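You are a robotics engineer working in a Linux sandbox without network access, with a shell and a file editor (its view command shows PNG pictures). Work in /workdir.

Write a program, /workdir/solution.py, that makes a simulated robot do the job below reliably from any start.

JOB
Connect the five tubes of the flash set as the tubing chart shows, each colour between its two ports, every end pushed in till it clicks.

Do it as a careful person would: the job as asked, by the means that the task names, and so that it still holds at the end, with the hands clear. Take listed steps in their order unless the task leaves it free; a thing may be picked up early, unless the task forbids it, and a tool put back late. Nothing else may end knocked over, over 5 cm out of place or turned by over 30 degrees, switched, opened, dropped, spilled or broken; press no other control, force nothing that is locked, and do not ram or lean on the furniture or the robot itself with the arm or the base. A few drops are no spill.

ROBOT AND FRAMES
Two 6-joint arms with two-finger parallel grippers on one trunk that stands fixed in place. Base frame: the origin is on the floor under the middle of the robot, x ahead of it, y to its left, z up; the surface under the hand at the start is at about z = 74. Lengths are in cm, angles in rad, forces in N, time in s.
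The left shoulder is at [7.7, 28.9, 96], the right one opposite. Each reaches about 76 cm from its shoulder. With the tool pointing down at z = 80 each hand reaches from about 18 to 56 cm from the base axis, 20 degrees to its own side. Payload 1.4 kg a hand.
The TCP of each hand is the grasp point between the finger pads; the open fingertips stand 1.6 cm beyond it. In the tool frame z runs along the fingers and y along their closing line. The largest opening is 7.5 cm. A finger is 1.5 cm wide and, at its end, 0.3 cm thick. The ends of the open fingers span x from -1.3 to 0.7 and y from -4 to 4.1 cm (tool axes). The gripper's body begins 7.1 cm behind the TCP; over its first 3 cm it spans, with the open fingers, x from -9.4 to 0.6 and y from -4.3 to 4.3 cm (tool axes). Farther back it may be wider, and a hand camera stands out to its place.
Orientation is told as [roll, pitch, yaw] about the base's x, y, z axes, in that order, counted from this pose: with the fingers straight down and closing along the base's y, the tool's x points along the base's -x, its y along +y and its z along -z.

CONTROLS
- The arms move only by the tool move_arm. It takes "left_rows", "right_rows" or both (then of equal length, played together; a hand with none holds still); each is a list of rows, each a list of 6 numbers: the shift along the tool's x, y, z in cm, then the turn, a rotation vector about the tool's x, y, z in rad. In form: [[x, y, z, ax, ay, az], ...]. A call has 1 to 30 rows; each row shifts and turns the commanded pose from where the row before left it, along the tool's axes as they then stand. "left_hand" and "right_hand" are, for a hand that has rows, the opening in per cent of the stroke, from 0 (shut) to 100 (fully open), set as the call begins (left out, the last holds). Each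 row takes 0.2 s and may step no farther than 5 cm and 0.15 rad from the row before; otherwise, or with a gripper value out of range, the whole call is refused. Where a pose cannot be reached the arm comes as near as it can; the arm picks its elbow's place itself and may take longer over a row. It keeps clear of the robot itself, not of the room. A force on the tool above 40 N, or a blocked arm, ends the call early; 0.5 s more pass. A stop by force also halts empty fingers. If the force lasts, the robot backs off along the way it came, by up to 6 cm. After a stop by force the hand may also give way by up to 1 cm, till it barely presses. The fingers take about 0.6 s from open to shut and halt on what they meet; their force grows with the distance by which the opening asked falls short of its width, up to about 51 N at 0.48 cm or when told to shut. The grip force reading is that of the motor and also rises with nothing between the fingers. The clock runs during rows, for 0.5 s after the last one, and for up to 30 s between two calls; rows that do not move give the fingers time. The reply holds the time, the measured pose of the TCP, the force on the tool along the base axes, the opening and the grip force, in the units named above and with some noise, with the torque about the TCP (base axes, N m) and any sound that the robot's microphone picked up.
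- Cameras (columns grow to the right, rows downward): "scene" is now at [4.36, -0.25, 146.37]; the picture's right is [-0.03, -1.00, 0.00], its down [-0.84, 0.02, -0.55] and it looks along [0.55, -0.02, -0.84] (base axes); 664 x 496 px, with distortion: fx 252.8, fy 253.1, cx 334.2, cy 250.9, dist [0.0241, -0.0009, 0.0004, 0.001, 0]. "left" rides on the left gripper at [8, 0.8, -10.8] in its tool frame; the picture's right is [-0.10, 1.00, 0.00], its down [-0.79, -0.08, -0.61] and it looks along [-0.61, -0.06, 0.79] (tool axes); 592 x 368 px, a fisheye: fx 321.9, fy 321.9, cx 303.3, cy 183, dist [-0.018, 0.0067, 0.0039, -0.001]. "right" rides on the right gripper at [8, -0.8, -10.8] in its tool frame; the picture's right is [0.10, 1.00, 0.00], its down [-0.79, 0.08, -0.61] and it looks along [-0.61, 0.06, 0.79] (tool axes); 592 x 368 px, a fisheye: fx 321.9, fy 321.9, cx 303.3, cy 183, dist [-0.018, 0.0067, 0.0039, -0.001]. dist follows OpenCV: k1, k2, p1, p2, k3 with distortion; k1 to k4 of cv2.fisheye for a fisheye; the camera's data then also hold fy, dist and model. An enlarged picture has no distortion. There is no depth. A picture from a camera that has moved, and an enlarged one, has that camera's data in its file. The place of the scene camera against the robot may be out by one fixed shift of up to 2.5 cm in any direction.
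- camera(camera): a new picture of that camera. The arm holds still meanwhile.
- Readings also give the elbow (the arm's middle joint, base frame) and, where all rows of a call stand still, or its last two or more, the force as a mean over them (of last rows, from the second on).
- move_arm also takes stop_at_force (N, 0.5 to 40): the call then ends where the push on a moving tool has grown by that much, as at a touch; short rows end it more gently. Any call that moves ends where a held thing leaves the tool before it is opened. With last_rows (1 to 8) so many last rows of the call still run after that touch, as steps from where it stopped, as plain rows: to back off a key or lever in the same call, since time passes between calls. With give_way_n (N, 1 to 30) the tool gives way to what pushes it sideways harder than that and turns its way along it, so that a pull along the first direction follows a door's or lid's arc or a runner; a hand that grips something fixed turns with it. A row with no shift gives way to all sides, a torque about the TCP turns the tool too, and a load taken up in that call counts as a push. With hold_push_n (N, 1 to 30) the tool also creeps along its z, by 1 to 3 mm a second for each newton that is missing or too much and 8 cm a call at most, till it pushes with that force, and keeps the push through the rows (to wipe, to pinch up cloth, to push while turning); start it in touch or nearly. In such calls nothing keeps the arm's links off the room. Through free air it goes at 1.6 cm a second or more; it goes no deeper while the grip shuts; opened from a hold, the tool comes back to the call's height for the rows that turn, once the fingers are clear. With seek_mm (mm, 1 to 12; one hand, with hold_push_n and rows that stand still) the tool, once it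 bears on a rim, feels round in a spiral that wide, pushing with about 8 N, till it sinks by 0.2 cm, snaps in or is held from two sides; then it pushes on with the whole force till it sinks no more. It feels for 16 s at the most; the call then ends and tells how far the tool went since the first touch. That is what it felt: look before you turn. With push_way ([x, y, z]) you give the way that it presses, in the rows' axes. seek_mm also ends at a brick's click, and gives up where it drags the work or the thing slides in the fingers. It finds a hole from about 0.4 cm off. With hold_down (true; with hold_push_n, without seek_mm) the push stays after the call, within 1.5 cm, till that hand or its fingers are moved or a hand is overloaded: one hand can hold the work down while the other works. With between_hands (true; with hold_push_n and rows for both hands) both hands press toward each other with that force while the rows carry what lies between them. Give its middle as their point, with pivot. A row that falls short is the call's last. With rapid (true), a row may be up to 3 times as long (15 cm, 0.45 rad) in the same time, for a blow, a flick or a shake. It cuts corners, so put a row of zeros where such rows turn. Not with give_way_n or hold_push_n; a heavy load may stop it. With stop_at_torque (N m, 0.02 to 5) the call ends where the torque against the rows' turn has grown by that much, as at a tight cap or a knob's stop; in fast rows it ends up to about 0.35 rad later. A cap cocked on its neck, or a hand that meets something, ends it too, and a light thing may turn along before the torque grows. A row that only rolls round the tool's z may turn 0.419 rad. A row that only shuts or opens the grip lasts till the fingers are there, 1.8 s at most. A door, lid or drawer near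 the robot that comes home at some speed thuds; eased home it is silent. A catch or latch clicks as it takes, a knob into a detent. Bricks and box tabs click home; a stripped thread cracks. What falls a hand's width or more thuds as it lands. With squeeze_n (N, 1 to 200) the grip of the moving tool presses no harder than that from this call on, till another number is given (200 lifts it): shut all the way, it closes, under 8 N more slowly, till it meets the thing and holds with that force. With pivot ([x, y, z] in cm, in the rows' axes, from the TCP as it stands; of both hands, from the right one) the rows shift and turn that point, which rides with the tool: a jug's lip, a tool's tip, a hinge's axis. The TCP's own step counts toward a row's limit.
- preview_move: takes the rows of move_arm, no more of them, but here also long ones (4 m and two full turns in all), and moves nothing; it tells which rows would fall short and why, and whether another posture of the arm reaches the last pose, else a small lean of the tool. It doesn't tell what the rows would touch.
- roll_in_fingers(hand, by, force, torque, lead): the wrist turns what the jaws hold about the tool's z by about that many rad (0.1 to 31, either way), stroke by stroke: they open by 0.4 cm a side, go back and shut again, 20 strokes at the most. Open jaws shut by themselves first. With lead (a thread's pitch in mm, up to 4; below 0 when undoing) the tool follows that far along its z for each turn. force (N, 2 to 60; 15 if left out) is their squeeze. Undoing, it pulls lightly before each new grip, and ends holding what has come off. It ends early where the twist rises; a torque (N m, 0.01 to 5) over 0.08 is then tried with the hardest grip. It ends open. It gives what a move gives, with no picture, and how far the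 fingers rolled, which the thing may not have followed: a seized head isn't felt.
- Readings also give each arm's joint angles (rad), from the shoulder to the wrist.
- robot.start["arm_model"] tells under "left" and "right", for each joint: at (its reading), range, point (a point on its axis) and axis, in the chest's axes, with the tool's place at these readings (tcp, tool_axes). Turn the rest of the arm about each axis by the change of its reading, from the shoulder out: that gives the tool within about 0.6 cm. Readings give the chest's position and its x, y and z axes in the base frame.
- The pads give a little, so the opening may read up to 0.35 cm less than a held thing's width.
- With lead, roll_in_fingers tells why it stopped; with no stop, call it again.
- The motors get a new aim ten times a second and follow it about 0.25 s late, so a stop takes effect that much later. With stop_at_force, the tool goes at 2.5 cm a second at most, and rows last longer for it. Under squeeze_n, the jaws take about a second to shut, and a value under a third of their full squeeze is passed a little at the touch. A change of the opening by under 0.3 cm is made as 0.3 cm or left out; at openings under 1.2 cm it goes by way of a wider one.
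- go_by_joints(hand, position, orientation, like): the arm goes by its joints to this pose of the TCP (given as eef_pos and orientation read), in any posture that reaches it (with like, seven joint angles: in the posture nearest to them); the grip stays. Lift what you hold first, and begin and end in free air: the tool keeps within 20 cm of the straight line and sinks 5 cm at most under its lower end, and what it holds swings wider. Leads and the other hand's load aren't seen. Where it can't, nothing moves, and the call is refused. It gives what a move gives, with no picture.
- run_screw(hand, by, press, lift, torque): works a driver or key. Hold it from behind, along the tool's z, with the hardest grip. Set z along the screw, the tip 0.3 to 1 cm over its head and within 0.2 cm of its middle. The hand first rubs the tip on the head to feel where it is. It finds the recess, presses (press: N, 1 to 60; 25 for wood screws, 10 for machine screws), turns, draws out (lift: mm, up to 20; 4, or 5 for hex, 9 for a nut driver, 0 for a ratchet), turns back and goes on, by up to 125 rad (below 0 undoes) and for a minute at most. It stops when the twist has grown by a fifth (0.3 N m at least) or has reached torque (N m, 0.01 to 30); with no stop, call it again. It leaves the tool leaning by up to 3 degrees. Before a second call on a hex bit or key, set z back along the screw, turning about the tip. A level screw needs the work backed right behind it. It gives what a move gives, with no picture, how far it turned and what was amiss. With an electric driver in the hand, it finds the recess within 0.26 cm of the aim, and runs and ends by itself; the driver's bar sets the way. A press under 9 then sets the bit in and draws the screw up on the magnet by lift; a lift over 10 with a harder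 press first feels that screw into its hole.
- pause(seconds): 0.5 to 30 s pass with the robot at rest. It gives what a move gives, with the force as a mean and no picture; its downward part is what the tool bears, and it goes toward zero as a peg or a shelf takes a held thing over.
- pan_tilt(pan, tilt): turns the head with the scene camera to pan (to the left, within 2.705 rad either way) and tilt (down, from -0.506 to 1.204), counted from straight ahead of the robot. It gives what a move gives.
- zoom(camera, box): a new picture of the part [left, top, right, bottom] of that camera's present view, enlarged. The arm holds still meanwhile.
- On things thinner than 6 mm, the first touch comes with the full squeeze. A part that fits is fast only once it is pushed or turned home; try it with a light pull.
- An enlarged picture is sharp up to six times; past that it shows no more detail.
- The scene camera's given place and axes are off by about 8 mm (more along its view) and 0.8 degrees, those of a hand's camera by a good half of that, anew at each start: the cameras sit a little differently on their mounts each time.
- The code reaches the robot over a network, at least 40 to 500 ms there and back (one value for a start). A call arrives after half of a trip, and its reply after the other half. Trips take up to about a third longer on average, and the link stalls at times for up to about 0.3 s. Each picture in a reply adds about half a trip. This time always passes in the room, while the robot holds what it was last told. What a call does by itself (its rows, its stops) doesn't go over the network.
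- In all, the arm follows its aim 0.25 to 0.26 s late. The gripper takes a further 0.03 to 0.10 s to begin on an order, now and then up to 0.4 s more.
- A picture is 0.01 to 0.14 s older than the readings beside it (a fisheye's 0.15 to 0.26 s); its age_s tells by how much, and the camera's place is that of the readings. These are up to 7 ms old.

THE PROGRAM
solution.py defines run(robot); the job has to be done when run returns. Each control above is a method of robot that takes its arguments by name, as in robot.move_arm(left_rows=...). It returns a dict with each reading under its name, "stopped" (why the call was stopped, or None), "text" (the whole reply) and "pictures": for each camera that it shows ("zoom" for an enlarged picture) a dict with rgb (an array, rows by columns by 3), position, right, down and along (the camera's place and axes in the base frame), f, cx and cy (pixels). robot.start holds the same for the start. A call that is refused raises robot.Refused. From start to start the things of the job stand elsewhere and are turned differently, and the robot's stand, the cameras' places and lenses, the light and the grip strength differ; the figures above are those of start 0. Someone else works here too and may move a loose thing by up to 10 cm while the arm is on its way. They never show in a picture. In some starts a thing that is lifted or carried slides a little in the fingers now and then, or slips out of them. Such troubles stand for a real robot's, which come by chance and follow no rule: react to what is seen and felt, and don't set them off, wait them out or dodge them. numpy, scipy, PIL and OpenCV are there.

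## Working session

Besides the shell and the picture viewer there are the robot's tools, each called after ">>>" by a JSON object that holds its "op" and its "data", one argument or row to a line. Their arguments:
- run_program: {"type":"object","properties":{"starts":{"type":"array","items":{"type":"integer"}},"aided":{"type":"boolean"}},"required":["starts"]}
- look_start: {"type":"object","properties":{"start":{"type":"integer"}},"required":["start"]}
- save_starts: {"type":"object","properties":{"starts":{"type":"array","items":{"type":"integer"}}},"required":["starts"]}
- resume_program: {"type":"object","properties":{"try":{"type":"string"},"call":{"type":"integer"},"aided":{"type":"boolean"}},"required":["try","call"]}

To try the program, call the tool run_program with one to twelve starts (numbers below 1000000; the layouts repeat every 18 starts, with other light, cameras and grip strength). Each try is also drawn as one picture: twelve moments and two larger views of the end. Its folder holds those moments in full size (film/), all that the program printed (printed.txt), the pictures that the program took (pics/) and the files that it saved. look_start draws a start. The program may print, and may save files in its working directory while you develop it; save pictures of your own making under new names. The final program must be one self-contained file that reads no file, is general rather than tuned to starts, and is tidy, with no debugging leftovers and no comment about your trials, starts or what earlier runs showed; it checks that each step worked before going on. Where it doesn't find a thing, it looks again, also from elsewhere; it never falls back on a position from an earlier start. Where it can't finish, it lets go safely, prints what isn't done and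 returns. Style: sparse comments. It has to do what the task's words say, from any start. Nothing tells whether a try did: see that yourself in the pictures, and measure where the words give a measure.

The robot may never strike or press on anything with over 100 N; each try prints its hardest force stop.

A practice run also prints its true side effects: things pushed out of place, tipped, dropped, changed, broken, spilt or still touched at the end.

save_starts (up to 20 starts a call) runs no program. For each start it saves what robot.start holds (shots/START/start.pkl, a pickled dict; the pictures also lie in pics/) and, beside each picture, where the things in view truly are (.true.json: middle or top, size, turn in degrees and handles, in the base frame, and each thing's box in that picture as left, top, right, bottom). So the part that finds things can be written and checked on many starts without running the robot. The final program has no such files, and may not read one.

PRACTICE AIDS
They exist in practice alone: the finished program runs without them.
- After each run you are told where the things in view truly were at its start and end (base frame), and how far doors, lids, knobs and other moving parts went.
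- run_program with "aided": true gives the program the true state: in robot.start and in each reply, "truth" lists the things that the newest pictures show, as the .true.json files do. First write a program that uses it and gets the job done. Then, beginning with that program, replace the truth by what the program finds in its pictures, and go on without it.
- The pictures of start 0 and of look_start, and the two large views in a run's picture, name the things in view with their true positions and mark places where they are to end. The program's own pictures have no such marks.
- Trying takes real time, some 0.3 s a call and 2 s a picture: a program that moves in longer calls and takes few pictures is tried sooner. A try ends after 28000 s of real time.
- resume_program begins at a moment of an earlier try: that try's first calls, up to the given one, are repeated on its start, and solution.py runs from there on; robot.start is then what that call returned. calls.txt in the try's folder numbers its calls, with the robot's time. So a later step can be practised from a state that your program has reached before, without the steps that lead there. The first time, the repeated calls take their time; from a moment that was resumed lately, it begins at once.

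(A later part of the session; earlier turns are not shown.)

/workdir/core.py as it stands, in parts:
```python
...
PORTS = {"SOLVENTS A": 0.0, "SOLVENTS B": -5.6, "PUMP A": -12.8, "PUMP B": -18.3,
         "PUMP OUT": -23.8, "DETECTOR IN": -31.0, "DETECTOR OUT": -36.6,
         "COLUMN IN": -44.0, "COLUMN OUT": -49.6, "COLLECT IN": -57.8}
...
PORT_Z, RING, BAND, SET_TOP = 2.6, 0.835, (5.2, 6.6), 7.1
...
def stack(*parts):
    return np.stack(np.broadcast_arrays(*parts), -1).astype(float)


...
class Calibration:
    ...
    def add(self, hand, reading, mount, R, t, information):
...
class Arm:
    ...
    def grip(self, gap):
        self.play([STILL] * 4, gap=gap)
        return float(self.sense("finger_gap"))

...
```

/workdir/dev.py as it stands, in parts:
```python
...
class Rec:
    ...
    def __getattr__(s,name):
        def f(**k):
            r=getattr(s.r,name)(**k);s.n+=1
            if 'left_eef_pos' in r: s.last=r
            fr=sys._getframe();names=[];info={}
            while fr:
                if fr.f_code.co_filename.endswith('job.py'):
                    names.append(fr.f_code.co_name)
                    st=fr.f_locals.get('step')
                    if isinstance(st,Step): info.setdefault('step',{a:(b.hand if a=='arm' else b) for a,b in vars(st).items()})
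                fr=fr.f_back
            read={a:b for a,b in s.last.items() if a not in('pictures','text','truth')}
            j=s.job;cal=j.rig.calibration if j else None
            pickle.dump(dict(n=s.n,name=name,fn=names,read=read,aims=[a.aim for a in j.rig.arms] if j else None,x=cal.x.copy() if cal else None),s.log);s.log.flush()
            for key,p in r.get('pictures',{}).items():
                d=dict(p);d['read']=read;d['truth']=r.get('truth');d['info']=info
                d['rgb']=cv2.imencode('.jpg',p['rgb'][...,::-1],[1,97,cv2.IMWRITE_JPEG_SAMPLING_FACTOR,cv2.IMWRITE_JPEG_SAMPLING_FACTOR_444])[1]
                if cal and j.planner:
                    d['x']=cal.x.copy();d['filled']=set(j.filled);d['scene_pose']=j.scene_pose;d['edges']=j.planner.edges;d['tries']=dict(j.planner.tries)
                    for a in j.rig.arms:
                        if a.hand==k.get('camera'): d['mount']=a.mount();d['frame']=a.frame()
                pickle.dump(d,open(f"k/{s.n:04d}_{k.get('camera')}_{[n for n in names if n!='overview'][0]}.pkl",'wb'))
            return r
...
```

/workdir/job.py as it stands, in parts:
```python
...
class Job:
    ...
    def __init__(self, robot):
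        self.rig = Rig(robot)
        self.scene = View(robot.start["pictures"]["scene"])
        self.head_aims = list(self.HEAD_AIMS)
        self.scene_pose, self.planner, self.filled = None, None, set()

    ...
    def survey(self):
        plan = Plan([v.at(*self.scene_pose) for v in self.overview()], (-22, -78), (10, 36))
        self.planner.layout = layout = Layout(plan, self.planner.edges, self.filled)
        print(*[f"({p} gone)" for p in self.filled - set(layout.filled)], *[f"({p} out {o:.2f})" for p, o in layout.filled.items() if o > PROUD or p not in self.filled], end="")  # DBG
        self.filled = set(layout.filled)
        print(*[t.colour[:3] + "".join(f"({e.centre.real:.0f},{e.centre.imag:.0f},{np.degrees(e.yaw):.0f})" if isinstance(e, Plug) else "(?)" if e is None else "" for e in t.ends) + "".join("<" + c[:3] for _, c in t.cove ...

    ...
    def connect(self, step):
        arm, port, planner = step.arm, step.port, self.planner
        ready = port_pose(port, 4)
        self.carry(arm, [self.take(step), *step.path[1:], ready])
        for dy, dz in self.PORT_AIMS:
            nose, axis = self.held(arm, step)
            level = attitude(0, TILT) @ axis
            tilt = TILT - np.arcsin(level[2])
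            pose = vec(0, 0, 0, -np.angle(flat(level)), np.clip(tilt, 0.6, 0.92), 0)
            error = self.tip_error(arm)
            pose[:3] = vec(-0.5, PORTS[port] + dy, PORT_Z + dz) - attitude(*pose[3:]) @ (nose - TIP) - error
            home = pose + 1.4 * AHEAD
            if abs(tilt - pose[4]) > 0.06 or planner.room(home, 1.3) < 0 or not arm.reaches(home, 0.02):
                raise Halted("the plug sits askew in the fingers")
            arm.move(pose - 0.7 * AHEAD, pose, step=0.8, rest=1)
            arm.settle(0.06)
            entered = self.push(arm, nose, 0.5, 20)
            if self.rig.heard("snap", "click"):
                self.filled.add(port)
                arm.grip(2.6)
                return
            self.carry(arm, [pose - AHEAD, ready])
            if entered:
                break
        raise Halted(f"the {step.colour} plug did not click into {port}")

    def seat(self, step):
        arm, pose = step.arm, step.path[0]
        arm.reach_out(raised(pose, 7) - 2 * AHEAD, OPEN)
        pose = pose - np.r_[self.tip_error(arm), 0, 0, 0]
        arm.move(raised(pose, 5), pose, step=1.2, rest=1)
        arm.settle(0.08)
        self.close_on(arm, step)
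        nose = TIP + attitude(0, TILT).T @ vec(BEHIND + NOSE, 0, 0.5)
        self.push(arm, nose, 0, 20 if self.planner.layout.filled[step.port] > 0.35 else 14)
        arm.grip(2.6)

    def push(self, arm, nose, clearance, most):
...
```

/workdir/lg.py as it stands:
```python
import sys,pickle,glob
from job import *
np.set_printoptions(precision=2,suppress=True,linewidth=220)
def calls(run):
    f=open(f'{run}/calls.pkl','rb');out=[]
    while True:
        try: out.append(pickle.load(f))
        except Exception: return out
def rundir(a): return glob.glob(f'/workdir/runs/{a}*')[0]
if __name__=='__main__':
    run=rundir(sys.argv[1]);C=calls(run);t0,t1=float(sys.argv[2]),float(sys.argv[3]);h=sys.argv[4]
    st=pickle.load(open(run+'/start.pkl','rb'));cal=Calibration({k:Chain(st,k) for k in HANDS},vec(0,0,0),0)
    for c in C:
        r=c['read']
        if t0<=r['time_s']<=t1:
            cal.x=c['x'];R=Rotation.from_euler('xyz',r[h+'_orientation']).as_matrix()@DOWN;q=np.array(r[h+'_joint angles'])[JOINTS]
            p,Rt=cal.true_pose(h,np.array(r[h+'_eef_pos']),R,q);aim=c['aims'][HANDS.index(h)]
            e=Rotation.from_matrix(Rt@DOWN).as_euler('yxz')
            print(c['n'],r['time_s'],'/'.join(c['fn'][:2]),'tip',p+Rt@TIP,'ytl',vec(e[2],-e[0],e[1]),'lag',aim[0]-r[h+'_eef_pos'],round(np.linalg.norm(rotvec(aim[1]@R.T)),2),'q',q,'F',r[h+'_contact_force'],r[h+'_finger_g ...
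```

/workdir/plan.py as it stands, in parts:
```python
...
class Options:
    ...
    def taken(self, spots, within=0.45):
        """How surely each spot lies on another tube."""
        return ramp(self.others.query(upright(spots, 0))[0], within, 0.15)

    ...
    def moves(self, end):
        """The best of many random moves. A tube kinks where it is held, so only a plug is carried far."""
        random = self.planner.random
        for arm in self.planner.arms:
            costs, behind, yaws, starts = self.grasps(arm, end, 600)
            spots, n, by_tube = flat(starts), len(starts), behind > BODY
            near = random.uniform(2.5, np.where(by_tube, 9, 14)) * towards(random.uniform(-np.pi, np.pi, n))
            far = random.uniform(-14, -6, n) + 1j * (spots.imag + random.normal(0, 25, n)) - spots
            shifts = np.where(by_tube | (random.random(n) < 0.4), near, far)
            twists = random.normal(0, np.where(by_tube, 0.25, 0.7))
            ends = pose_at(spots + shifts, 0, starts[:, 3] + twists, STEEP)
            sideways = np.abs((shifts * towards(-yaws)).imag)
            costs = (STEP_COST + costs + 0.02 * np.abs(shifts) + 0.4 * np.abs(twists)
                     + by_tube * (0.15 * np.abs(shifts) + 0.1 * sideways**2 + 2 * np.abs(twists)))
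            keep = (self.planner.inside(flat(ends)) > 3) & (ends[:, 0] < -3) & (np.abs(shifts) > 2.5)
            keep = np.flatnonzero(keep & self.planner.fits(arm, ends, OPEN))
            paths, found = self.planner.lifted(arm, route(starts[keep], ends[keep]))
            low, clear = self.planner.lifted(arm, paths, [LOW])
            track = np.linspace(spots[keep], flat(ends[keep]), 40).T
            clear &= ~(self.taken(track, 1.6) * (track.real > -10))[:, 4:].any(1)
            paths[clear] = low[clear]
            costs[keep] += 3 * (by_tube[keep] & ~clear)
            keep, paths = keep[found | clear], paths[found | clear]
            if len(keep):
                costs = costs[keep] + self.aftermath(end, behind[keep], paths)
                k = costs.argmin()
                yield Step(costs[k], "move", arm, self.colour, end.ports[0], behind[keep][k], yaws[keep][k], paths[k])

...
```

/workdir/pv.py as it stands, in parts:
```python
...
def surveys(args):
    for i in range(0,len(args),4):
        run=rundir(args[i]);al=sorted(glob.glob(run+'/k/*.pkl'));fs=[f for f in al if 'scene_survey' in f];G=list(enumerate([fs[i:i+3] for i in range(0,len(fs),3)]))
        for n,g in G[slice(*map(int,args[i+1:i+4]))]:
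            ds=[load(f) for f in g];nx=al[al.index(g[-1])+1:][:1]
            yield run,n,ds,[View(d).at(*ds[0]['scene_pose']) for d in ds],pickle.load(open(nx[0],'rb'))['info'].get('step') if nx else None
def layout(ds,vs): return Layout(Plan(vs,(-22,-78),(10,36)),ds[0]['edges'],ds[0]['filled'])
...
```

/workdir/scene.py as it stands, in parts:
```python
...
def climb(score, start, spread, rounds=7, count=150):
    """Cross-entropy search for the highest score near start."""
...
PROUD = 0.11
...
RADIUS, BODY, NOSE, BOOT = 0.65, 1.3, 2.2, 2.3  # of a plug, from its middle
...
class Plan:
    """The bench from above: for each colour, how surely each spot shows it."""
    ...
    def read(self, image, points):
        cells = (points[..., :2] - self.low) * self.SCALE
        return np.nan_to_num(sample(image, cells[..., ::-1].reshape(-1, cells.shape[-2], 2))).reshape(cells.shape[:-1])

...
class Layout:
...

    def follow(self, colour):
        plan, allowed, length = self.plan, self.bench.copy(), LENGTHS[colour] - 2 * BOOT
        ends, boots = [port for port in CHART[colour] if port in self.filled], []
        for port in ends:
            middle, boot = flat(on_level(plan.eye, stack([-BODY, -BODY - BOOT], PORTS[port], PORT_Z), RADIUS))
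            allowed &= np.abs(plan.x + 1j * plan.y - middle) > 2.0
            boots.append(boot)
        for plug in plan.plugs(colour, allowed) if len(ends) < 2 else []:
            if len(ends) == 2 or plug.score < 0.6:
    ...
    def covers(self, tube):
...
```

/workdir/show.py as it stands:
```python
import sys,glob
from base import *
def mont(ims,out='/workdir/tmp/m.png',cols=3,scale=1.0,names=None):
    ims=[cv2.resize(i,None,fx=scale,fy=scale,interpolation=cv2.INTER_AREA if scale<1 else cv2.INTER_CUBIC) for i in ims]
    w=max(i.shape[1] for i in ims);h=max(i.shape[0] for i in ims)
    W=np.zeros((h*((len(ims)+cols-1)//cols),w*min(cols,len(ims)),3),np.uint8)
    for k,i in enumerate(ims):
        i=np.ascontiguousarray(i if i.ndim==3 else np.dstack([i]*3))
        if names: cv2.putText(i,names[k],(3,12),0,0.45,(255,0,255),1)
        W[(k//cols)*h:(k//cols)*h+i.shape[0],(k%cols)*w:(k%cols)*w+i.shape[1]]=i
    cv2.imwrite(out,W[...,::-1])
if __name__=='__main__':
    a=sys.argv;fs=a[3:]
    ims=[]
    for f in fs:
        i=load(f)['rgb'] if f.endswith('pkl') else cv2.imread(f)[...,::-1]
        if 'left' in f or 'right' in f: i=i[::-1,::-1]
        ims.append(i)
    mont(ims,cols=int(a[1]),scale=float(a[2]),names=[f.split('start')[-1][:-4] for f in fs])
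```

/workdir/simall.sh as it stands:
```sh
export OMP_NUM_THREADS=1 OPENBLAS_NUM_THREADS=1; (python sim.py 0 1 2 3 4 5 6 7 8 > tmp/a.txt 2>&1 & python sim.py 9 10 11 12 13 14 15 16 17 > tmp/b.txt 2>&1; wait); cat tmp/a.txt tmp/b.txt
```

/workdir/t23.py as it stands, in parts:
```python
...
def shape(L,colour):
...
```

```bash
cd /workdir; ls runs/020_start22 | head -30; cat pv.py; cat runs/020_start22/printed.txt | head -20; ls runs/020_start22/k | grep survey | head -80 | tr '\n' ' '
```

```text
calls.pkl
calls.txt
film
film.png
k
pics
printed.txt
solution.py
start.pkl
"""surveys with traces and the step that followed: pv.py RUN first last step [RUN ...]"""
import sys,glob,pickle
from plan import *
from base import load
from show import mont
S=6.9
def rundir(a): return glob.glob(f'/workdir/runs/{a}*')[0]
def plan_img(vs,low=(-21,-78),high=(3,32),s=S):
    x,y=np.meshgrid(np.arange(high[0],low[0],-1/s),np.arange(high[1],low[1],-1/s),indexing='ij')
    P=np.stack([x,y,np.full_like(x,RADIUS)],-1)
    L=np.array([v.read(v.rgb.astype(np.float32),P) for v in vs]);n=np.isfinite(L).sum(0)
    im=np.nan_to_num(L).sum(0)/np.maximum(n,1)
    return np.clip(im*140/np.median(im[len(im)//2]),0,255).astype(np.uint8)
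def px(P): P=np.atleast_1d(P);return np.c_[(32-P.imag)*S,(3-P.real)*S].round().astype(np.int32)
COL=dict(red=(255,0,0),blue=(0,90,255),green=(0,200,0),yellow=(255,255,0),black=(0,0,0))
def surveys(args):
    for i in range(0,len(args),4):
        run=rundir(args[i]);al=sorted(glob.glob(run+'/k/*.pkl'));fs=[f for f in al if 'scene_survey' in f];G=list(enumerate([fs[i:i+3] for i in range(0,len(fs),3)]))
        for n,g in G[slice(*map(int,args[i+1:i+4]))]:
            ds=[load(f) for f in g];nx=al[al.index(g[-1])+1:][:1]
            yield run,n,ds,[View(d).at(*ds[0]['scene_pose']) for d in ds],pickle.load(open(nx[0],'rb'))['info'].get('step') if nx else None
def layout(ds,vs): return Layout(Plan(vs,(-22,-78),(10,36)),ds[0]['edges'],ds[0]['filled'])
def planner(run,ds,L):
    class R: start=pickle.load(open(run+'/start.pkl','rb'))
    rig=Rig(R);rig.calibration=Calibration({a.hand:a.chain for a in rig.arms},vec(0,0,0),0.0);rig.calibration.x=ds[0]['x']
    pl=Planner(rig.arms,ds[0]['edges']);pl.layout=L;pl.tries=Counter(ds[0]['tries']);return pl
def draw(im,path,col=(255,0,255)):
    cv2.polylines(im,[px(flat(path))],False,col,1,cv2.LINE_AA);cv2.circle(im,tuple(px(flat(path[0]))[0]),5,col,1)
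if __name__=='__main__':
    ims=[];names=[];a=sys.argv[1:];mode=a.pop(0) if a[0] in('-t','-p') else ''
    for run,n,ds,vs,st in surveys(a):
        im=plan_img(vs);txt=''
        if mode:
            L=layout(ds,vs)
            for t in L.tubes:
                if t.from_loose_ends():
                    cv2.polylines(im,[px(t.spots)],False,(255,255,255),1)
                    for e,sp in zip(t.ends,t.spots[[0,-1]]):
                        if e is None: cv2.drawMarker(im,tuple(px(sp)[0]),(255,0,255),1,10)
                    for sp,c in t.covers: cv2.circle(im,tuple(px(sp)[0]),8,COL[c],1)
        if mode=='-p':
            b=planner(run,ds,L).choose();print(' |',n)
            if b: draw(im,b.path,(0,255,255));txt=f' new {b.kind} {b.cost:.0f}'
        if st: draw(im,st['path']);txt+=f" {st['kind']} {st['colour']}"
        ims.append(im);names.append(f"{run[-8:]} #{n} t{ds[0]['read']['time_s']:.0f}"+txt)
    mont(ims,cols=2,names=names)
left 7 7 [-0.21  0.43  0.07] [47.91 21.76 73.58  0.  ] [-18.8 -74.1]

right 7 7 [0.45 0.65 0.14] [47.59 20.82 73.77 -0.02] [-18.8 -74.1]

 yel:conn 7.9--15
[90] r connect yellow b0.3 [ -8.  -28.1   1.5] PUMP OUT seen 0.20,0.01|0.97 down [-0.05  0.09  0.2 ] F7 held p0|0.47 push 6:1.72 snap
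 yel:conn 0.3-30
[155] r connect yellow b0.3 [-10.7 -56.1  -1.4] COLUMN IN seen 0.38,-0.02|0.97 down [-0.   -0.11  0.35] F11 held p-1|0.46 push 7:1.48 snap
 gre:move 11.2--16 red:conn 2.0--25
[214] l connect red b0.3 [ -7.8 -18.6  -1.6] PUMP A seen 0.17,-0.03|0.97 down [-0.09 -0.06  0.18] F8 held p1|0.50 push 5:1.29 snap
 red:conn 0.3-30
[274] l connect red b0.3 [-7.3 10.9  1. ] SOLVENTS A seen 0.14,0.02|0.97 down [0.06 0.08 0.26] F7 held p-0|0.46 push 8:1.49 snap
 gre:move 13.8--16
[332] r move green b0.8 [-13.5 -17.5   1.5] [ -9.5 -59.8   1.4   1.8] seen 0.42,-0.02|0.92 down [-0.01  0.01  0.36] F7
(COLUMN IN gone) gre:conn 3.7--14
[375] r connect green b0.3 [ -9.1 -23.1   1.4] DETECTOR IN seen 0.33,0.03|0.97 down [-0.01  0.07  0.25] F8 held p-2|0.46 push 6:1.49 snap
 gre:conn 0.2-30
[433] r connect green b0.3 [ -9.4 -62.   -1.4] COLUMN OUT seen 0.51,-0.04|0.97 down [-0.05 -0.11  0.42] F8 held p-0|0.45 push 7:1.38 snap
 yel:conn 2.8-30
[489] r connect yellow b0.7 [ -2.9 -43.    0.7] COLUMN IN seen 0.12,0.01|0.97 down [-0.09  0.07  0.17] F14 held p1|0.45 push 8:1.66 snap
0040_scene_survey.pkl 0041_scene_survey.pkl 0042_scene_survey.pkl 0072_scene_survey.pkl 0073_scene_survey.pkl 0074_scene_survey.pkl 0104_scene_survey.pkl 0105_scene_survey.pkl 0106_scene_survey.pkl 0135_scene_survey.pkl 0136_scene_survey.pkl 0137_scene_survey.pkl 0169_scene_survey.pkl 0170_scene_survey.pkl 0171_scene_survey.pkl 0186_scene_survey.pkl 0187_scene_survey.pkl 0188_scene_survey.pkl 0216_scene_survey.pkl 0217_scene_survey.pkl 0218_scene_survey.pkl 0247_scene_survey.pkl 0248_scene_survey.pkl 0249_scene_survey.pkl 0281_scene_survey.pkl 0282_scene_survey.pkl 0283_scene_survey.pkl 0298_scene_survey.pkl 0299_scene_survey.pkl 0300_scene_survey.pkl 0318_scene_survey.pkl 0319_scene_survey.pkl 0320_scene_survey.pkl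 0337_scene_survey.pkl 0338_scene_survey.pkl 0339_scene_survey.pkl 0355_scene_survey.pkl 0356_scene_survey.pkl 0357_scene_survey.pkl 0389_scene_survey.pkl 0390_scene_survey.pkl 0391_scene_survey.pkl 0424_scene_survey.pkl 0425_scene_survey.pkl 0426_scene_survey.pkl 0446_scene_survey.pkl 0447_scene_survey.pkl 0448_scene_survey.pkl 0463_scene_survey.pkl 0464_scene_survey.pkl 0465_scene_survey.pkl 0495_scene_survey.pkl 0496_scene_survey.pkl 0497_scene_survey.pkl 0526_scene_survey.pkl 0527_scene_survey.pkl 0528_scene_survey.pkl 
```

View /workdir/runs/020_start22/film.png

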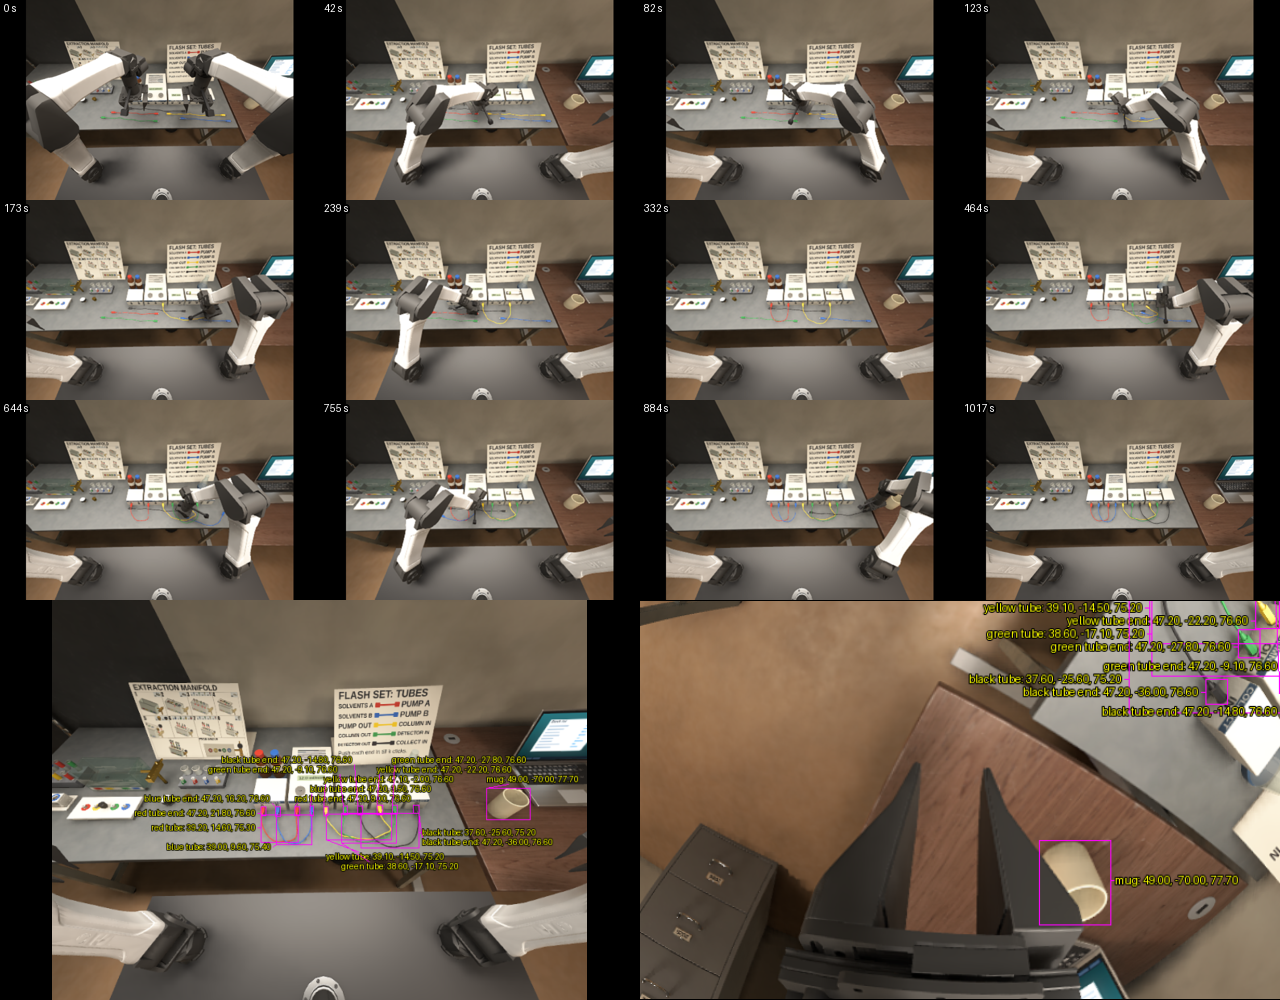

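```bash
cd /workdir && python pv.py 020_start22 4 10 1 020_start21 9 11 1 && cat > t41.py <<'E'
"""per survey, how far each plug stands out: t41.py RUN..."""
from pv import *
for a in sys.argv[1:]:
    print(a)
    for run,n,ds,vs,st in surveys([a,0,99,1]):
        plan=Plan(vs,(-22,-78),(10,36));row=[]
        for colour,ports in CHART.items():
            for port in ports:
                (x,y,yaw),score=climb(partial(plan.likeness,colour,z=PORT_Z),[-BODY-0.1,PORTS[port],0],(0.35,0.1,0.05),6,200)
                row.append(f"{0.06-BODY-x:5.2f}|{score*100:2.0f}" if score>0.45 and abs(y-PORTS[port])<0.45 else ' '*8)
        print(f"{n:2d}",*row)
E
python t41.py 020_start22 020_start21
```

```text
020_start22
 0                                     -0.98|46 -2.27|48                                    
 1                                     -0.99|46           0.00|93                           
 2                                     -2.04|48           0.00|93  0.02|86                  
 3          -0.00|94                   -0.99|46 -2.28|50  0.01|93  0.02|90                  
 4 -0.04|90 -0.01|93                   -0.99|46 -2.33|48  0.01|93  0.02|88                  
 5 -0.04|90  0.00|94                                      0.30|85                           
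 6 -0.04|90  0.00|96                            -2.31|46  0.30|88          -0.05|96         
 7 -0.05|90 -0.00|95                                      0.11|87          -0.03|96 -0.03|96
 8 -0.04|89 -0.01|95                   -1.00|46           0.31|88  0.01|84 -0.04|97 -0.02|96
 9 -0.04|90 -0.00|95                   -0.99|46 -2.35|46  0.31|89  0.04|83 -0.04|96 -0.05|96
10 -0.04|90 -0.00|95                   -1.89|52           0.31|89 -0.04|83 -0.04|96 -0.06|96
11 -0.04|90 -0.01|95                   -1.66|46           0.30|89 -0.04|83  0.05|96 -0.04|96
12 -0.03|89 -0.00|94                   -1.89|53           0.32|87  0.00|81 -0.01|95  0.07|96
13 -0.04|90 -0.00|96           0.03|97 -2.11|58           0.31|87 -0.07|83  0.04|96 -0.03|96
14 -0.04|90 -0.01|96 -0.04|97  0.04|97 -0.99|47           0.00|88 -0.03|83  0.02|95 -0.06|96
15 -0.04|92 -0.00|95 -0.04|97  0.04|97 -0.99|46 -2.28|49  0.31|86 -0.05|84 -0.01|95  0.05|96
16 -0.05|91  0.00|95 -0.04|97  0.04|97 -0.99|47           0.31|87 -0.03|84 -0.02|95 -0.01|97
17 -0.04|91 -0.00|95 -0.04|97  0.04|97 -0.01|85           0.32|88 -0.03|85 -0.04|96 -0.01|97
18 -0.05|91 -0.01|96 -0.04|96  0.06|97 -0.01|84 -0.08|84  0.10|86 -0.03|84  0.01|96 -0.01|96
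020_start21
 0                                     -1.86|52                                             
 1                                     -1.91|52 -2.38|48 -0.01|91                           
 2                                     -2.01|48 -2.40|48  0.00|93  0.01|81                  
 3                                     -1.95|52           0.00|92  0.01|81                  
 4                                     -1.83|51           0.00|92  0.01|82                  
 5          -0.02|95                   -1.88|54          -0.00|92 -0.03|82                  
 6 -0.03|91 -0.01|97                   -1.70|47 -2.40|49 -0.00|93  0.00|82                  
 7 -0.06|91 -0.01|97                                      0.00|91  0.01|81          -0.01|96
 8 -0.04|90 -0.01|97                   -1.86|52          -0.00|92  0.01|82  0.01|97  0.01|97
 9 -0.03|91  0.00|97                   -1.63|46           0.00|93  0.02|83 -0.01|97  0.33|96
10 -0.06|91 -0.00|97          -0.05|96 -1.85|52          -0.00|93  0.02|82 -0.00|96  0.33|97
11 -0.02|91 -0.00|97 -0.04|97 -0.00|96 -1.87|53          -0.00|94  0.02|84 -0.01|96  0.34|97
12 -0.04|91  0.00|97 -0.04|97 -0.01|96 -1.92|52           0.00|93  0.01|83 -0.01|96  0.33|97
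13 -0.03|91  0.00|97 -0.04|97  0.01|96 -1.88|55           0.01|93  0.02|85 -0.00|96  0.33|97
14 -0.04|91 -0.01|97 -0.03|97 -0.02|96 -1.94|51 -0.05|84  0.00|94  0.02|84  0.09|95  0.33|97
15 -0.05|92 -0.01|97 -0.03|97  0.00|96 -1.91|51 -0.05|85  0.00|94  0.03|83  0.00|96  0.34|97
16 -0.05|91 -0.02|97 -0.03|97 -0.01|96  0.01|84 -0.05|85 -0.01|93  0.02|84 -0.00|96  0.36|97
17 -0.04|91  0.00|97 -0.04|97 -0.06|96  0.01|84 -0.05|85 -0.00|92  0.02|83 -0.01|96  0.00|96
```

View /workdir/tmp/m.png

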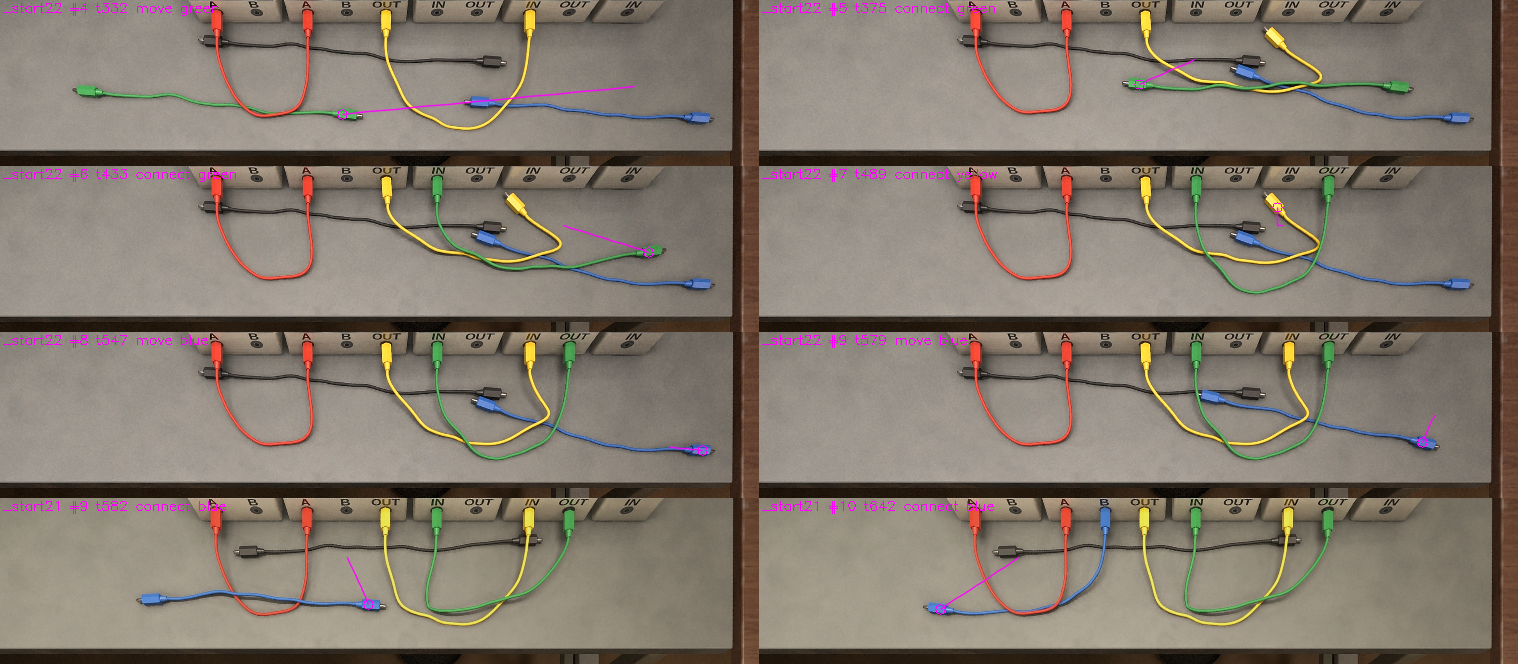

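```bash
cd /workdir && cat > t42.py <<'E'
"""close-ups of a port over surveys: t42.py RUN PORT n..."""
from pv import *
run,port=sys.argv[1:3];ims=[];names=[]
for k in sys.argv[3:]:
    for _,n,ds,vs,st in surveys([run,int(k),int(k)+1,1]):
        x,y=np.meshgrid(np.arange(1.5,-5,-1/45),PORTS[port]+np.arange(2,-2,-1/45),indexing='ij')
        P=np.stack([x,y,np.full_like(x,PORT_Z)],-1)
        L=np.array([v.read(v.rgb.astype(np.float32),P) for v in vs]);c=np.isfinite(L).sum(0)
        im=np.clip(np.nan_to_num(L).sum(0)/np.maximum(c,1)*1.3,0,255).astype(np.uint8)
        for xx in (0,-2.6): cv2.line(im,(0,int((1.5-xx)*45)),(25,int((1.5-xx)*45)),(255,0,0))
        ims.append(im);names.append(f"#{n}")
mont(ims,cols=8,names=names)
E
python t42.py 020_start22 "PUMP OUT" 4 5 7 13 14 16 17 18; cp tmp/m.png tmp/m1.png;python t42.py 020_start21 "COLUMN OUT" 7 8 9 16 17; python - <<'E'
import cv2,numpy as np
a,b=cv2.imread('/workdir/tmp/m1.png'),cv2.imread('/workdir/tmp/m.png')
w=max(a.shape[1],b.shape[1]);f=lambda i:np.pad(i,((0,0),(0,w-i.shape[1]),(0,0)))
cv2.imwrite('/workdir/tmp/m.png',np.vstack([f(a),f(b)]))
E
```

```text
(no output)
```

View /workdir/tmp/m.png

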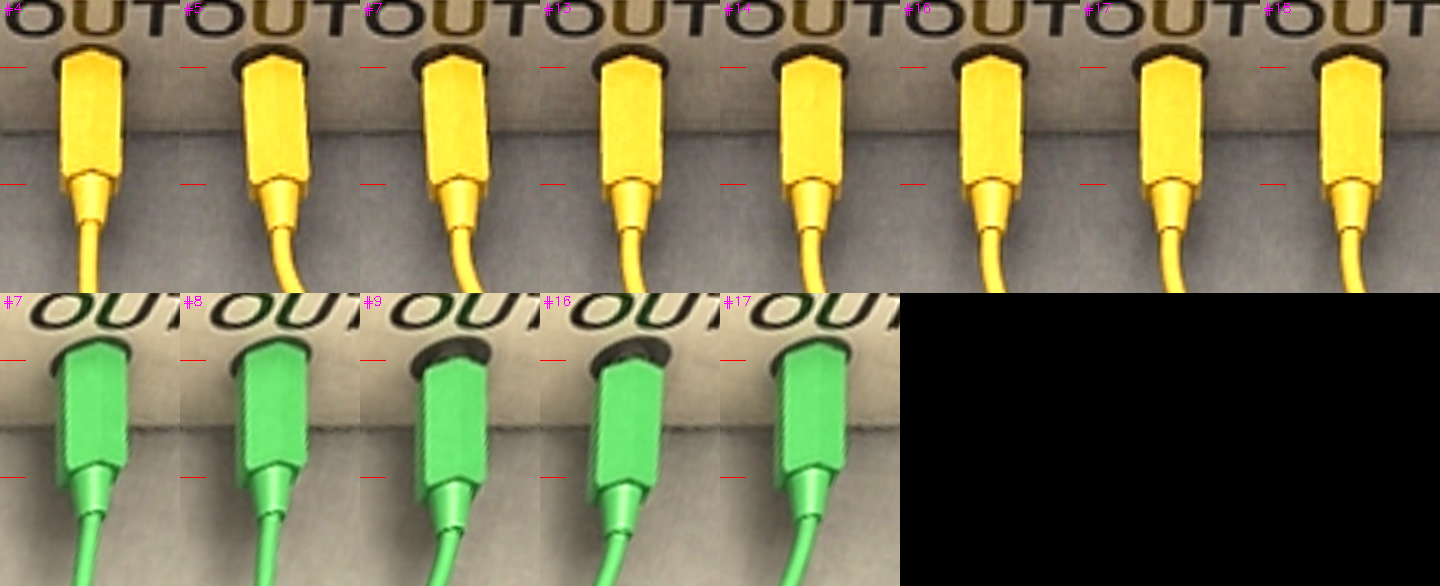

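```bash
cd /workdir && python t41.py 020_start20 020_start23 020_start25 | sed -E 's/-[12]\.[0-9]{2}\|[0-9]{2}|-0\.9[0-9]\|[0-9]{2}/        /g'
```

```text
020_start20
 0                                                                                          
 1                                                                                          
 2           0.01|92                                                                        
 3 -0.07|84  0.00|92                                                                        
 4 -0.08|84  0.01|91                                                                        
 5 -0.07|84  0.01|91                                                                        
 6 -0.09|84  0.00|91                                                       -0.02|97         
 7 -0.03|83  0.00|91                                                       -0.03|97 -0.06|97
 8 -0.07|84  0.00|92                                                       -0.02|97 -0.03|95
 9 -0.02|83 -0.00|91                                                       -0.02|97 -0.05|97
10 -0.01|85  0.00|91                                                       -0.06|97 -0.05|97
11 -0.07|86  0.01|92                                      0.06|92          -0.02|97 -0.04|97
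12 -0.09|86  0.01|91                                      0.05|92           0.00|97 -0.04|97
13 -0.02|86 -0.01|91                                      0.06|91 -0.01|91  0.01|97 -0.04|97
14 -0.08|86  0.01|92                                      0.07|92 -0.01|91  0.00|97 -0.04|97
15 -0.06|85  0.00|92                                      0.06|91 -0.00|92 -0.00|96 -0.04|97
16 -0.06|86  0.00|92                   -0.00|87           0.07|92 -0.01|91 -0.01|97 -0.04|97
17 -0.07|85  0.01|92                    0.00|87 -0.07|86  0.07|91 -0.01|92 -0.01|97 -0.04|97
18 -0.07|85  0.00|92                   -0.00|88 -0.07|86  0.07|90 -0.01|90 -0.01|97 -0.04|97
19 -0.01|87  0.00|92          -0.06|97 -0.00|88 -0.07|86  0.07|90 -0.01|91 -0.02|97 -0.03|97
20 -0.08|86 -0.01|92 -0.05|97 -0.04|97  0.00|87 -0.07|85  0.09|90 -0.00|91 -0.03|97 -0.04|97
020_start23
 0                                                                                          
 1                                                                                          
 2          -0.03|89                                                                        
 3 -0.01|92 -0.02|90                                                                        
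 4  0.00|92 -0.03|90                                                                        
 5 -0.00|92 -0.02|90                                                                -0.06|97
 6 -0.01|92 -0.02|90                                                        0.02|96 -0.06|97
 7 -0.01|91 -0.02|90                                                        0.03|96 -0.06|96
 8 -0.02|92 -0.02|91 -0.03|96                                               0.02|96 -0.06|96
 9 -0.01|92 -0.02|90 -0.01|96                                               0.07|94 -0.08|96
10  0.00|92 -0.02|91 -0.00|96                                               0.05|94 -0.04|96
11  0.00|92 -0.02|90 -0.01|96                                               0.07|94 -0.09|96
12 -0.02|92 -0.02|91 -0.00|96 -0.03|95                                      0.06|95 -0.06|97
13 -0.04|92 -0.02|91 -0.02|96 -0.04|95                                      0.08|94 -0.09|96
14 -0.01|92 -0.02|91 -0.02|96 -0.06|95                                      0.07|94 -0.06|96
15  0.00|92 -0.02|91 -0.01|96 -0.04|95          -0.06|85                    0.06|93 -0.05|97
16 -0.01|92 -0.01|91 -0.01|96 -0.02|95  0.01|85 -0.06|85                    0.01|96 -0.04|96
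17 -0.03|92 -0.02|90 -0.01|96 -0.02|95  0.00|86 -0.06|85                    0.05|97 -0.06|97
18 -0.02|92 -0.01|91 -0.01|96 -0.03|95  0.02|86 -0.05|85                    0.06|97 -0.03|96
19 -0.01|92 -0.01|90 -0.01|96 -0.08|95  0.01|87 -0.05|85          -0.01|90  0.04|97 -0.03|96
20 -0.01|93 -0.01|90 -0.01|96 -0.05|95  0.01|87 -0.05|85  0.00|91  0.00|90  0.07|97 -0.04|97
020_start25
 0                                                                                          
 1                                                                                          
 2                                                                                          
 3                                                                                          
 4                                                                                  -0.02|97
 5                                                                         -0.01|97  0.00|97
 6                            -0.02|97                                     -0.00|97 -0.02|97
 7                            -0.04|97                                     -0.01|97 -0.03|97
 8                   -0.01|97 -0.02|97                                     -0.01|97 -0.00|97
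 9                   -0.02|97 -0.02|97                                     -0.01|97 -0.01|97
10                   -0.03|96 -0.04|97                                     -0.01|97 -0.01|97
11                   -0.03|96 -0.03|97                                     -0.00|97  0.00|97
12 -0.03|85          -0.03|97 -0.04|97                                     -0.00|97 -0.02|97
13 -0.05|86 -0.00|83 -0.02|97  0.02|97                                     -0.01|97 -0.01|97
14 -0.06|86  0.01|85 -0.03|96 -0.01|97                                     -0.01|97 -0.02|97
15 -0.04|84  0.01|84 -0.04|96  0.01|97  0.01|87                            -0.01|97  0.01|96
16 -0.05|87  0.00|83 -0.03|97 -0.02|97  0.00|88 -0.06|80                   -0.00|97 -0.01|97
17 -0.04|83 -0.00|84 -0.03|96  0.02|97  0.01|87 -0.04|85                    0.00|97 -0.01|97
18 -0.06|85  0.01|84 -0.03|96 -0.04|97  0.00|88 -0.02|83                   -0.01|97 -0.02|97
19 -0.05|85  0.01|84 -0.03|96  0.02|97  0.00|88 -0.05|82  0.04|89           0.00|97  0.01|97
20 -0.04|84  0.01|85 -0.03|97  0.02|97  0.01|88 -0.04|85  0.04|90  0.00|89 -0.00|97 -0.02|97
```

```bash
cd /workdir && python - <<'E'
s=open('plan.py').read()
old="""            clear &= ~(self.taken(track, 1.6) * (track.real > -10))[:, 4:].any(1)
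"""
new="""            in_the_way = self.taken(track, 1.6) * (np.abs(track - track[:, :1]) > 1)
            clear &= ~(in_the_way * ((track.real > -10) | ~by_tube[keep, None])).any(1)
"""
assert old in s; s=s.replace(old,new); open('plan.py','w').write(s)

s=open('scene.py').read()
old=s[s.index("            for port in ports:\n                self.inspect"):s.index("    def follow(self, colour)")]
new='''            for port in ports:
                self.inspect(colour, port, believed)
            left_in = [port for port in ports if port in self.filled]
            if len(left_in) == 1 and all(port in believed for port in ports):
                self.filled[left_in[0]] = max(self.filled[left_in[0]], 2 * PROUD)
            self.follow(colour)
        for tube in self.tubes:
            tube.covers += self.covers(tube)

    def inspect(self, colour, port, believed):
        """Notes a plug in this port, with the farthest that it has stood out since it was last pushed."""
        (x, y, yaw), score = climb(partial(self.plan.likeness, colour, z=PORT_Z), [-BODY - 0.1, PORTS[port], 0],
                                   (0.35, 0.1, 0.05), 6, 200)
        out, least = 0.06 - BODY - x, 0.45 if port in believed else 0.75
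        if score > least and -0.4 < out < 1.1 and abs(y - PORTS[port]) < 0.45 and abs(yaw) < 0.35:
            self.filled[port] = max(out if score > 0.7 else 0.0, believed.get(port, 0.0))

'''
s=s.replace(old,new); open('scene.py','w').write(s)

s=open('job.py').read()
s=s.replace("self.scene_pose, self.planner, self.filled = None, None, set()","self.scene_pose, self.planner, self.filled = None, None, {}")
s=s.replace("for p in self.filled - set(layout.filled)]","for p in set(self.filled) - set(layout.filled)]")
s=s.replace("        self.filled = set(layout.filled)\n","        self.filled = dict(layout.filled)\n")
s=s.replace("                self.filled.add(port)\n","                self.filled[port] = 0.0\n")
s=s.replace("""> 0.35 else 14)
        arm.grip(2.6)""","""> 0.35 else 14)
        self.filled[step.port] = 0.0
        arm.grip(2.6)""")
import re
s=re.sub(r"        print\(\*\[t\.colour\[:3\].*# DBG\n","",s)
open('job.py','w').write(s)
s=open('dev.py').read().replace("d['filled']=set(j.filled)","d['filled']=dict(j.filled)");open('dev.py','w').write(s)
s=open('pv.py').read().replace("ds[0]['edges'],ds[0]['filled'])","ds[0]['edges'],f if isinstance(f:=ds[0]['filled'],dict) else dict.fromkeys(f,0.0))");open('pv.py','w').write(s)
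E
grep -n "seat\|proud\|PROUD" runs/01[4-9]*/printed.txt runs/020*/printed.txt | cut -c1-170 | head -20; grep -c " out 0" runs/01[4-9]*/printed.txt | tr '\n' ' '; bash simall.sh
```

```text
runs/015_start16/printed.txt:34:[928] l seat yellow b0.3 [ -2.3 -23.8   0. ] PUMP OUT push 9:1.42
runs/016_start17/printed.txt:60:[1097] l seat blue b0.3 [-2.  -5.6  0. ] SOLVENTS B push 9:0.95
runs/016_start17/printed.txt:79:[1420] l seat blue b0.3 [-2.  -5.6  0. ] SOLVENTS B
runs/016_start17/printed.txt:103:[1828] l seat blue b0.3 [-2.  -5.6  0. ] SOLVENTS B push 9:0.94
runs/020_start21/printed.txt:38:[939] r seat green b0.3 [ -2.  -49.6   0. ] COLUMN OUT push 7:0.83
runs/014_start10/printed.txt:0 runs/014_start11/printed.txt:0 runs/014_start12/printed.txt:0 runs/014_start9/printed.txt:0 runs/015_start13/printed.txt:0 runs/015_start14/printed.txt:0 runs/015_start15/printed.txt:0 runs/015_start16/printed.txt:2 runs/016_start1/printed.txt:0 runs/016_start14/printed.txt:0 runs/016_start17/printed.txt:39 runs/016_start6/printed.txt:0 runs/017_start17/printed.txt:0 runs/018_start17/printed.txt:0 runs/019_start17/printed.txt:6 0 17 37s 4.2 bm bC bC ym11 yr16 yC yC km kC kC gt31 gm12 gC9 gC rm9 rC rC
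1 16 28s 3.5 rC rC bm bC bC gm36 ym12 ym yC yC km kC kC gt26 gC18 gC
2 19 24s 3.3 km15 bt16 bt11 bC bC km kC kC gm rm rC rC gC gC yr23 ym14 ym9 yC yC
3 15 33s 2.3 yC!2.3 yC rm11 rC rC gm11 gC gC bm28 bm12 bC bC km34 kC11 kC
4 16 42s 4.8 ym yt15 rC rC yC11 yC gm12 gC gC bm24 bm11 bC bC km14 kC10 kC
5 20 69s 2.8 rm rm10 rC rC bm km kC kC gC gC bm bC bC ym35 yr34 yt28 ym15 ym14 yC yC
6 16 37s 4.0 bm ym yC yC km13 kt12 kC kC bC bC gm17 rC rC gm10 gC gC
7 18 37s 3.2 bm gm gC gC bC bC rm10 rC rC ym13 yC yC kt34 km20 km14 kC kt10 kC
8 17 38s 3.4 rC rC ym10 yC yC gm10 gC gC km24 km19 kC kC bm36 bm28 bm11 bC bC
9 18 51s 2.9 yt15 ym11 yC yt yC rm rC rC bm11 km10 kC kC gm14 gC gC bm bC bC
10 17 38s 4.5 rC rC km11 kC kC ym12 yt18 yC yC bt21 bC bt bC gt29 gm18 gC gC
11 16 32s 3.0 rm rC rC bm10 gm bC bC gC gC yt16 yC9 yC kr27 km16 kC13 kC
12 16 31s 4.3 km22 rC rC kC kC gm12 gC gm gC yr24 ym20 yC14 yC bm24 bC bC
13 17 47s 4.2 rm rC rC km kC kC bt16 bm bC bC ym14 yC yC gm22 gm18 gC gC
14 20 39s 3.4 gm rm rC rC gC gC ym21 yC yC kt32 km15 kt15 kC kC bm38 bt35 bm40 bm14 bC bC
15 14 36s 2.9 ym9 yC yC rC rC km kC kC gm19 bm14 bC bC gC9 gC
16 15 33s 2.9 gm rC rC bm kr23 kC15 kC br9 bC bC gC11 gC ym15 yC10 yC
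17 19 40s 2.2 ym35!2.2 rC rC bm bC bC km kC kC gm15 gC gC ym40 ym41 yt35 ym22 ym21 yC10 yC
```

```bash
cd /workdir && sed -n 24,42p runs/015_start16/printed.txt | cut -c1-200; echo; sed -n 52,64p runs/016_start17/printed.txt | cut -c1-200; cat hs.py; python hs.py 015_start16 | tail -12
```

```text
[676] l move blue b-0.4 [ -4.9 -38.4  -2. ] [-8.4 15.2 -1.7  4.5] seen 0.19,-0.00|0.92 down [-0.04  0.04  0.51] F7
 bla:rake 43.8-0 blu:conn 3.3--11
[720] l connect blue b0.3 [-10.6 -16.8  -1.7] PUMP B seen 0.23,0.08|0.93 down [-0.09 -0.11  0.21] F8 held p7|0.52 push 7:1.51 snap
 blu:conn 0.8-30
[787] l connect blue b0.3 [-12.5   5.5   1.3] SOLVENTS B seen 0.24,0.03|0.97 down [-0.01  0.06  0.23] F10 held p-1|0.52 push 8:1.51 snap
 bla:rake 48.9-0
[856] r rake black b14.3 [ -0.6 -28.1   1.6] [ -6.  -28.1   1.6   0. ] down [-0.02 -0.02  0.22] [-2.27 -1.46  5.08]
(PUMP OUT out 0.18) bla:rake 51.9-0
[893] r rake black b14.3 [ -0.6 -28.1   1.6] [ -6.  -28.1   1.6   0. ] down [ 0.   -0.06  0.19] [-2.19  1.14  7.15]
(PUMP OUT out 0.70)
[928] l seat yellow b0.3 [ -2.3 -23.8   0. ] PUMP OUT push 9:1.42
 bla:move 50.9-0
[978] r move black b14.3 [ -1.9 -28.1   1.5] [ -6.1 -26.8   1.    1.8] seen 0.10,0.00|0.63 down [-0.04  0.    0.36] F5
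 bla:move 31.5-0
[1017] r move black b-0.4 [ -4.  -41.6   1.8] [-10.9 -66.8   1.3   4.5] seen 0.05,-0.07|0.87 down [-0.06 -0.04  0.48] F7
 bla:conn 10.0-0
[1059] r connect black b0.3 [ -5.1 -26.7   1.3] DETECTOR OUT seen 0.15,0.05|0.90 down [-0.21  0.09  0.14] F7 held p0|0.49 push 7:1.46 snap
 bla:conn 0.7-30
[1132] r connect black b0.3 [-11.6 -66.7  -1.2] COLLECT IN seen 0.14,-0.03|0.84 down [-0.08 -0.02  0.34] F5 held p-2|0.47 push 8:1.42 snap

[948] r connect yellow b0.3 [ -6.9 -51.2  -0.9] COLUMN IN seen 0.05,-0.02|0.97 down [ 0.04 -0.08  0.18] F6 held p0|0.52 push 7:1.67 snap
(SOLVENTS B out 0.22) blu:move 60.8-30
[1006] l move blue b12.3 [-12.5  -0.3  -0.2] [-14.6   2.5  -0.2   1.8] seen 0.90,0.00|0.71 down [0.05 0.01 0.37] F11
(SOLVENTS B out 0.29) blu:move 63.7-30
[1037] l move blue b11.3 [-13.5  -0.4   0.2] [-14.6   2.    0.2   1.8] seen 0.50,0.00|0.85 down [0.12 0.07 0.35] F8
(SOLVENTS B out 0.34) blu:move 42.0-30
[1067] l move blue b7.3 [-17.4  -0.8   0.3] [-10.1  -3.1   1.1   1.8] seen 0.10,0.00|0.79 down [0.05 0.02 0.33] F9
(SOLVENTS B out 0.35)
[1097] l seat blue b0.3 [-2.  -5.6  0. ] SOLVENTS B push 9:0.95
 blu:move 45.5-30
[1140] l move blue b11.3 [-13.7  -2.7   0.5] [-18.3   5.    0.9   1.8] seen 0.00,0.00|0.87 down [-0.01  0.05  0.59] F4
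(SOLVENTS B gone) blu:conn 20.6-0
[1168] l connect blue b0.0 [-7.8 -1.9 -0.3] SOLVENTS B seen 0.33,-0.08|0.97 down [0.07 0.02 0.18] F9 held p-7|0.44
import sys,glob
from lg import *
for run in sorted(sum([glob.glob(f'runs/{a}*') for a in sys.argv[1:]],[])):
    C=calls(run);out=[];last=None
    for c in C:
        r=c['read'];h=r.get('heard')
        if h and r['time_s']!=last and not(h=='snap' and c['fn'][0]=='push'): out.append(f"{r['time_s']:.0f}:{c['n']}:{'/'.join(c['fn'][:2])}:{h}")
        last=r['time_s']
    print(run,out)
runs/015_start16 ['270:133:lean/push:snap', '340:167:lean/push:snap', '410:201:lean/push:snap', '473:231:lean/push:snap', '545:263:lean/push:snap', '623:301:lean/push:snap', '771:366:lean/push:snap', '841:399:lean/push:snap', '1117:523:lean/push:snap', '1186:557:lean/push:snap']
```

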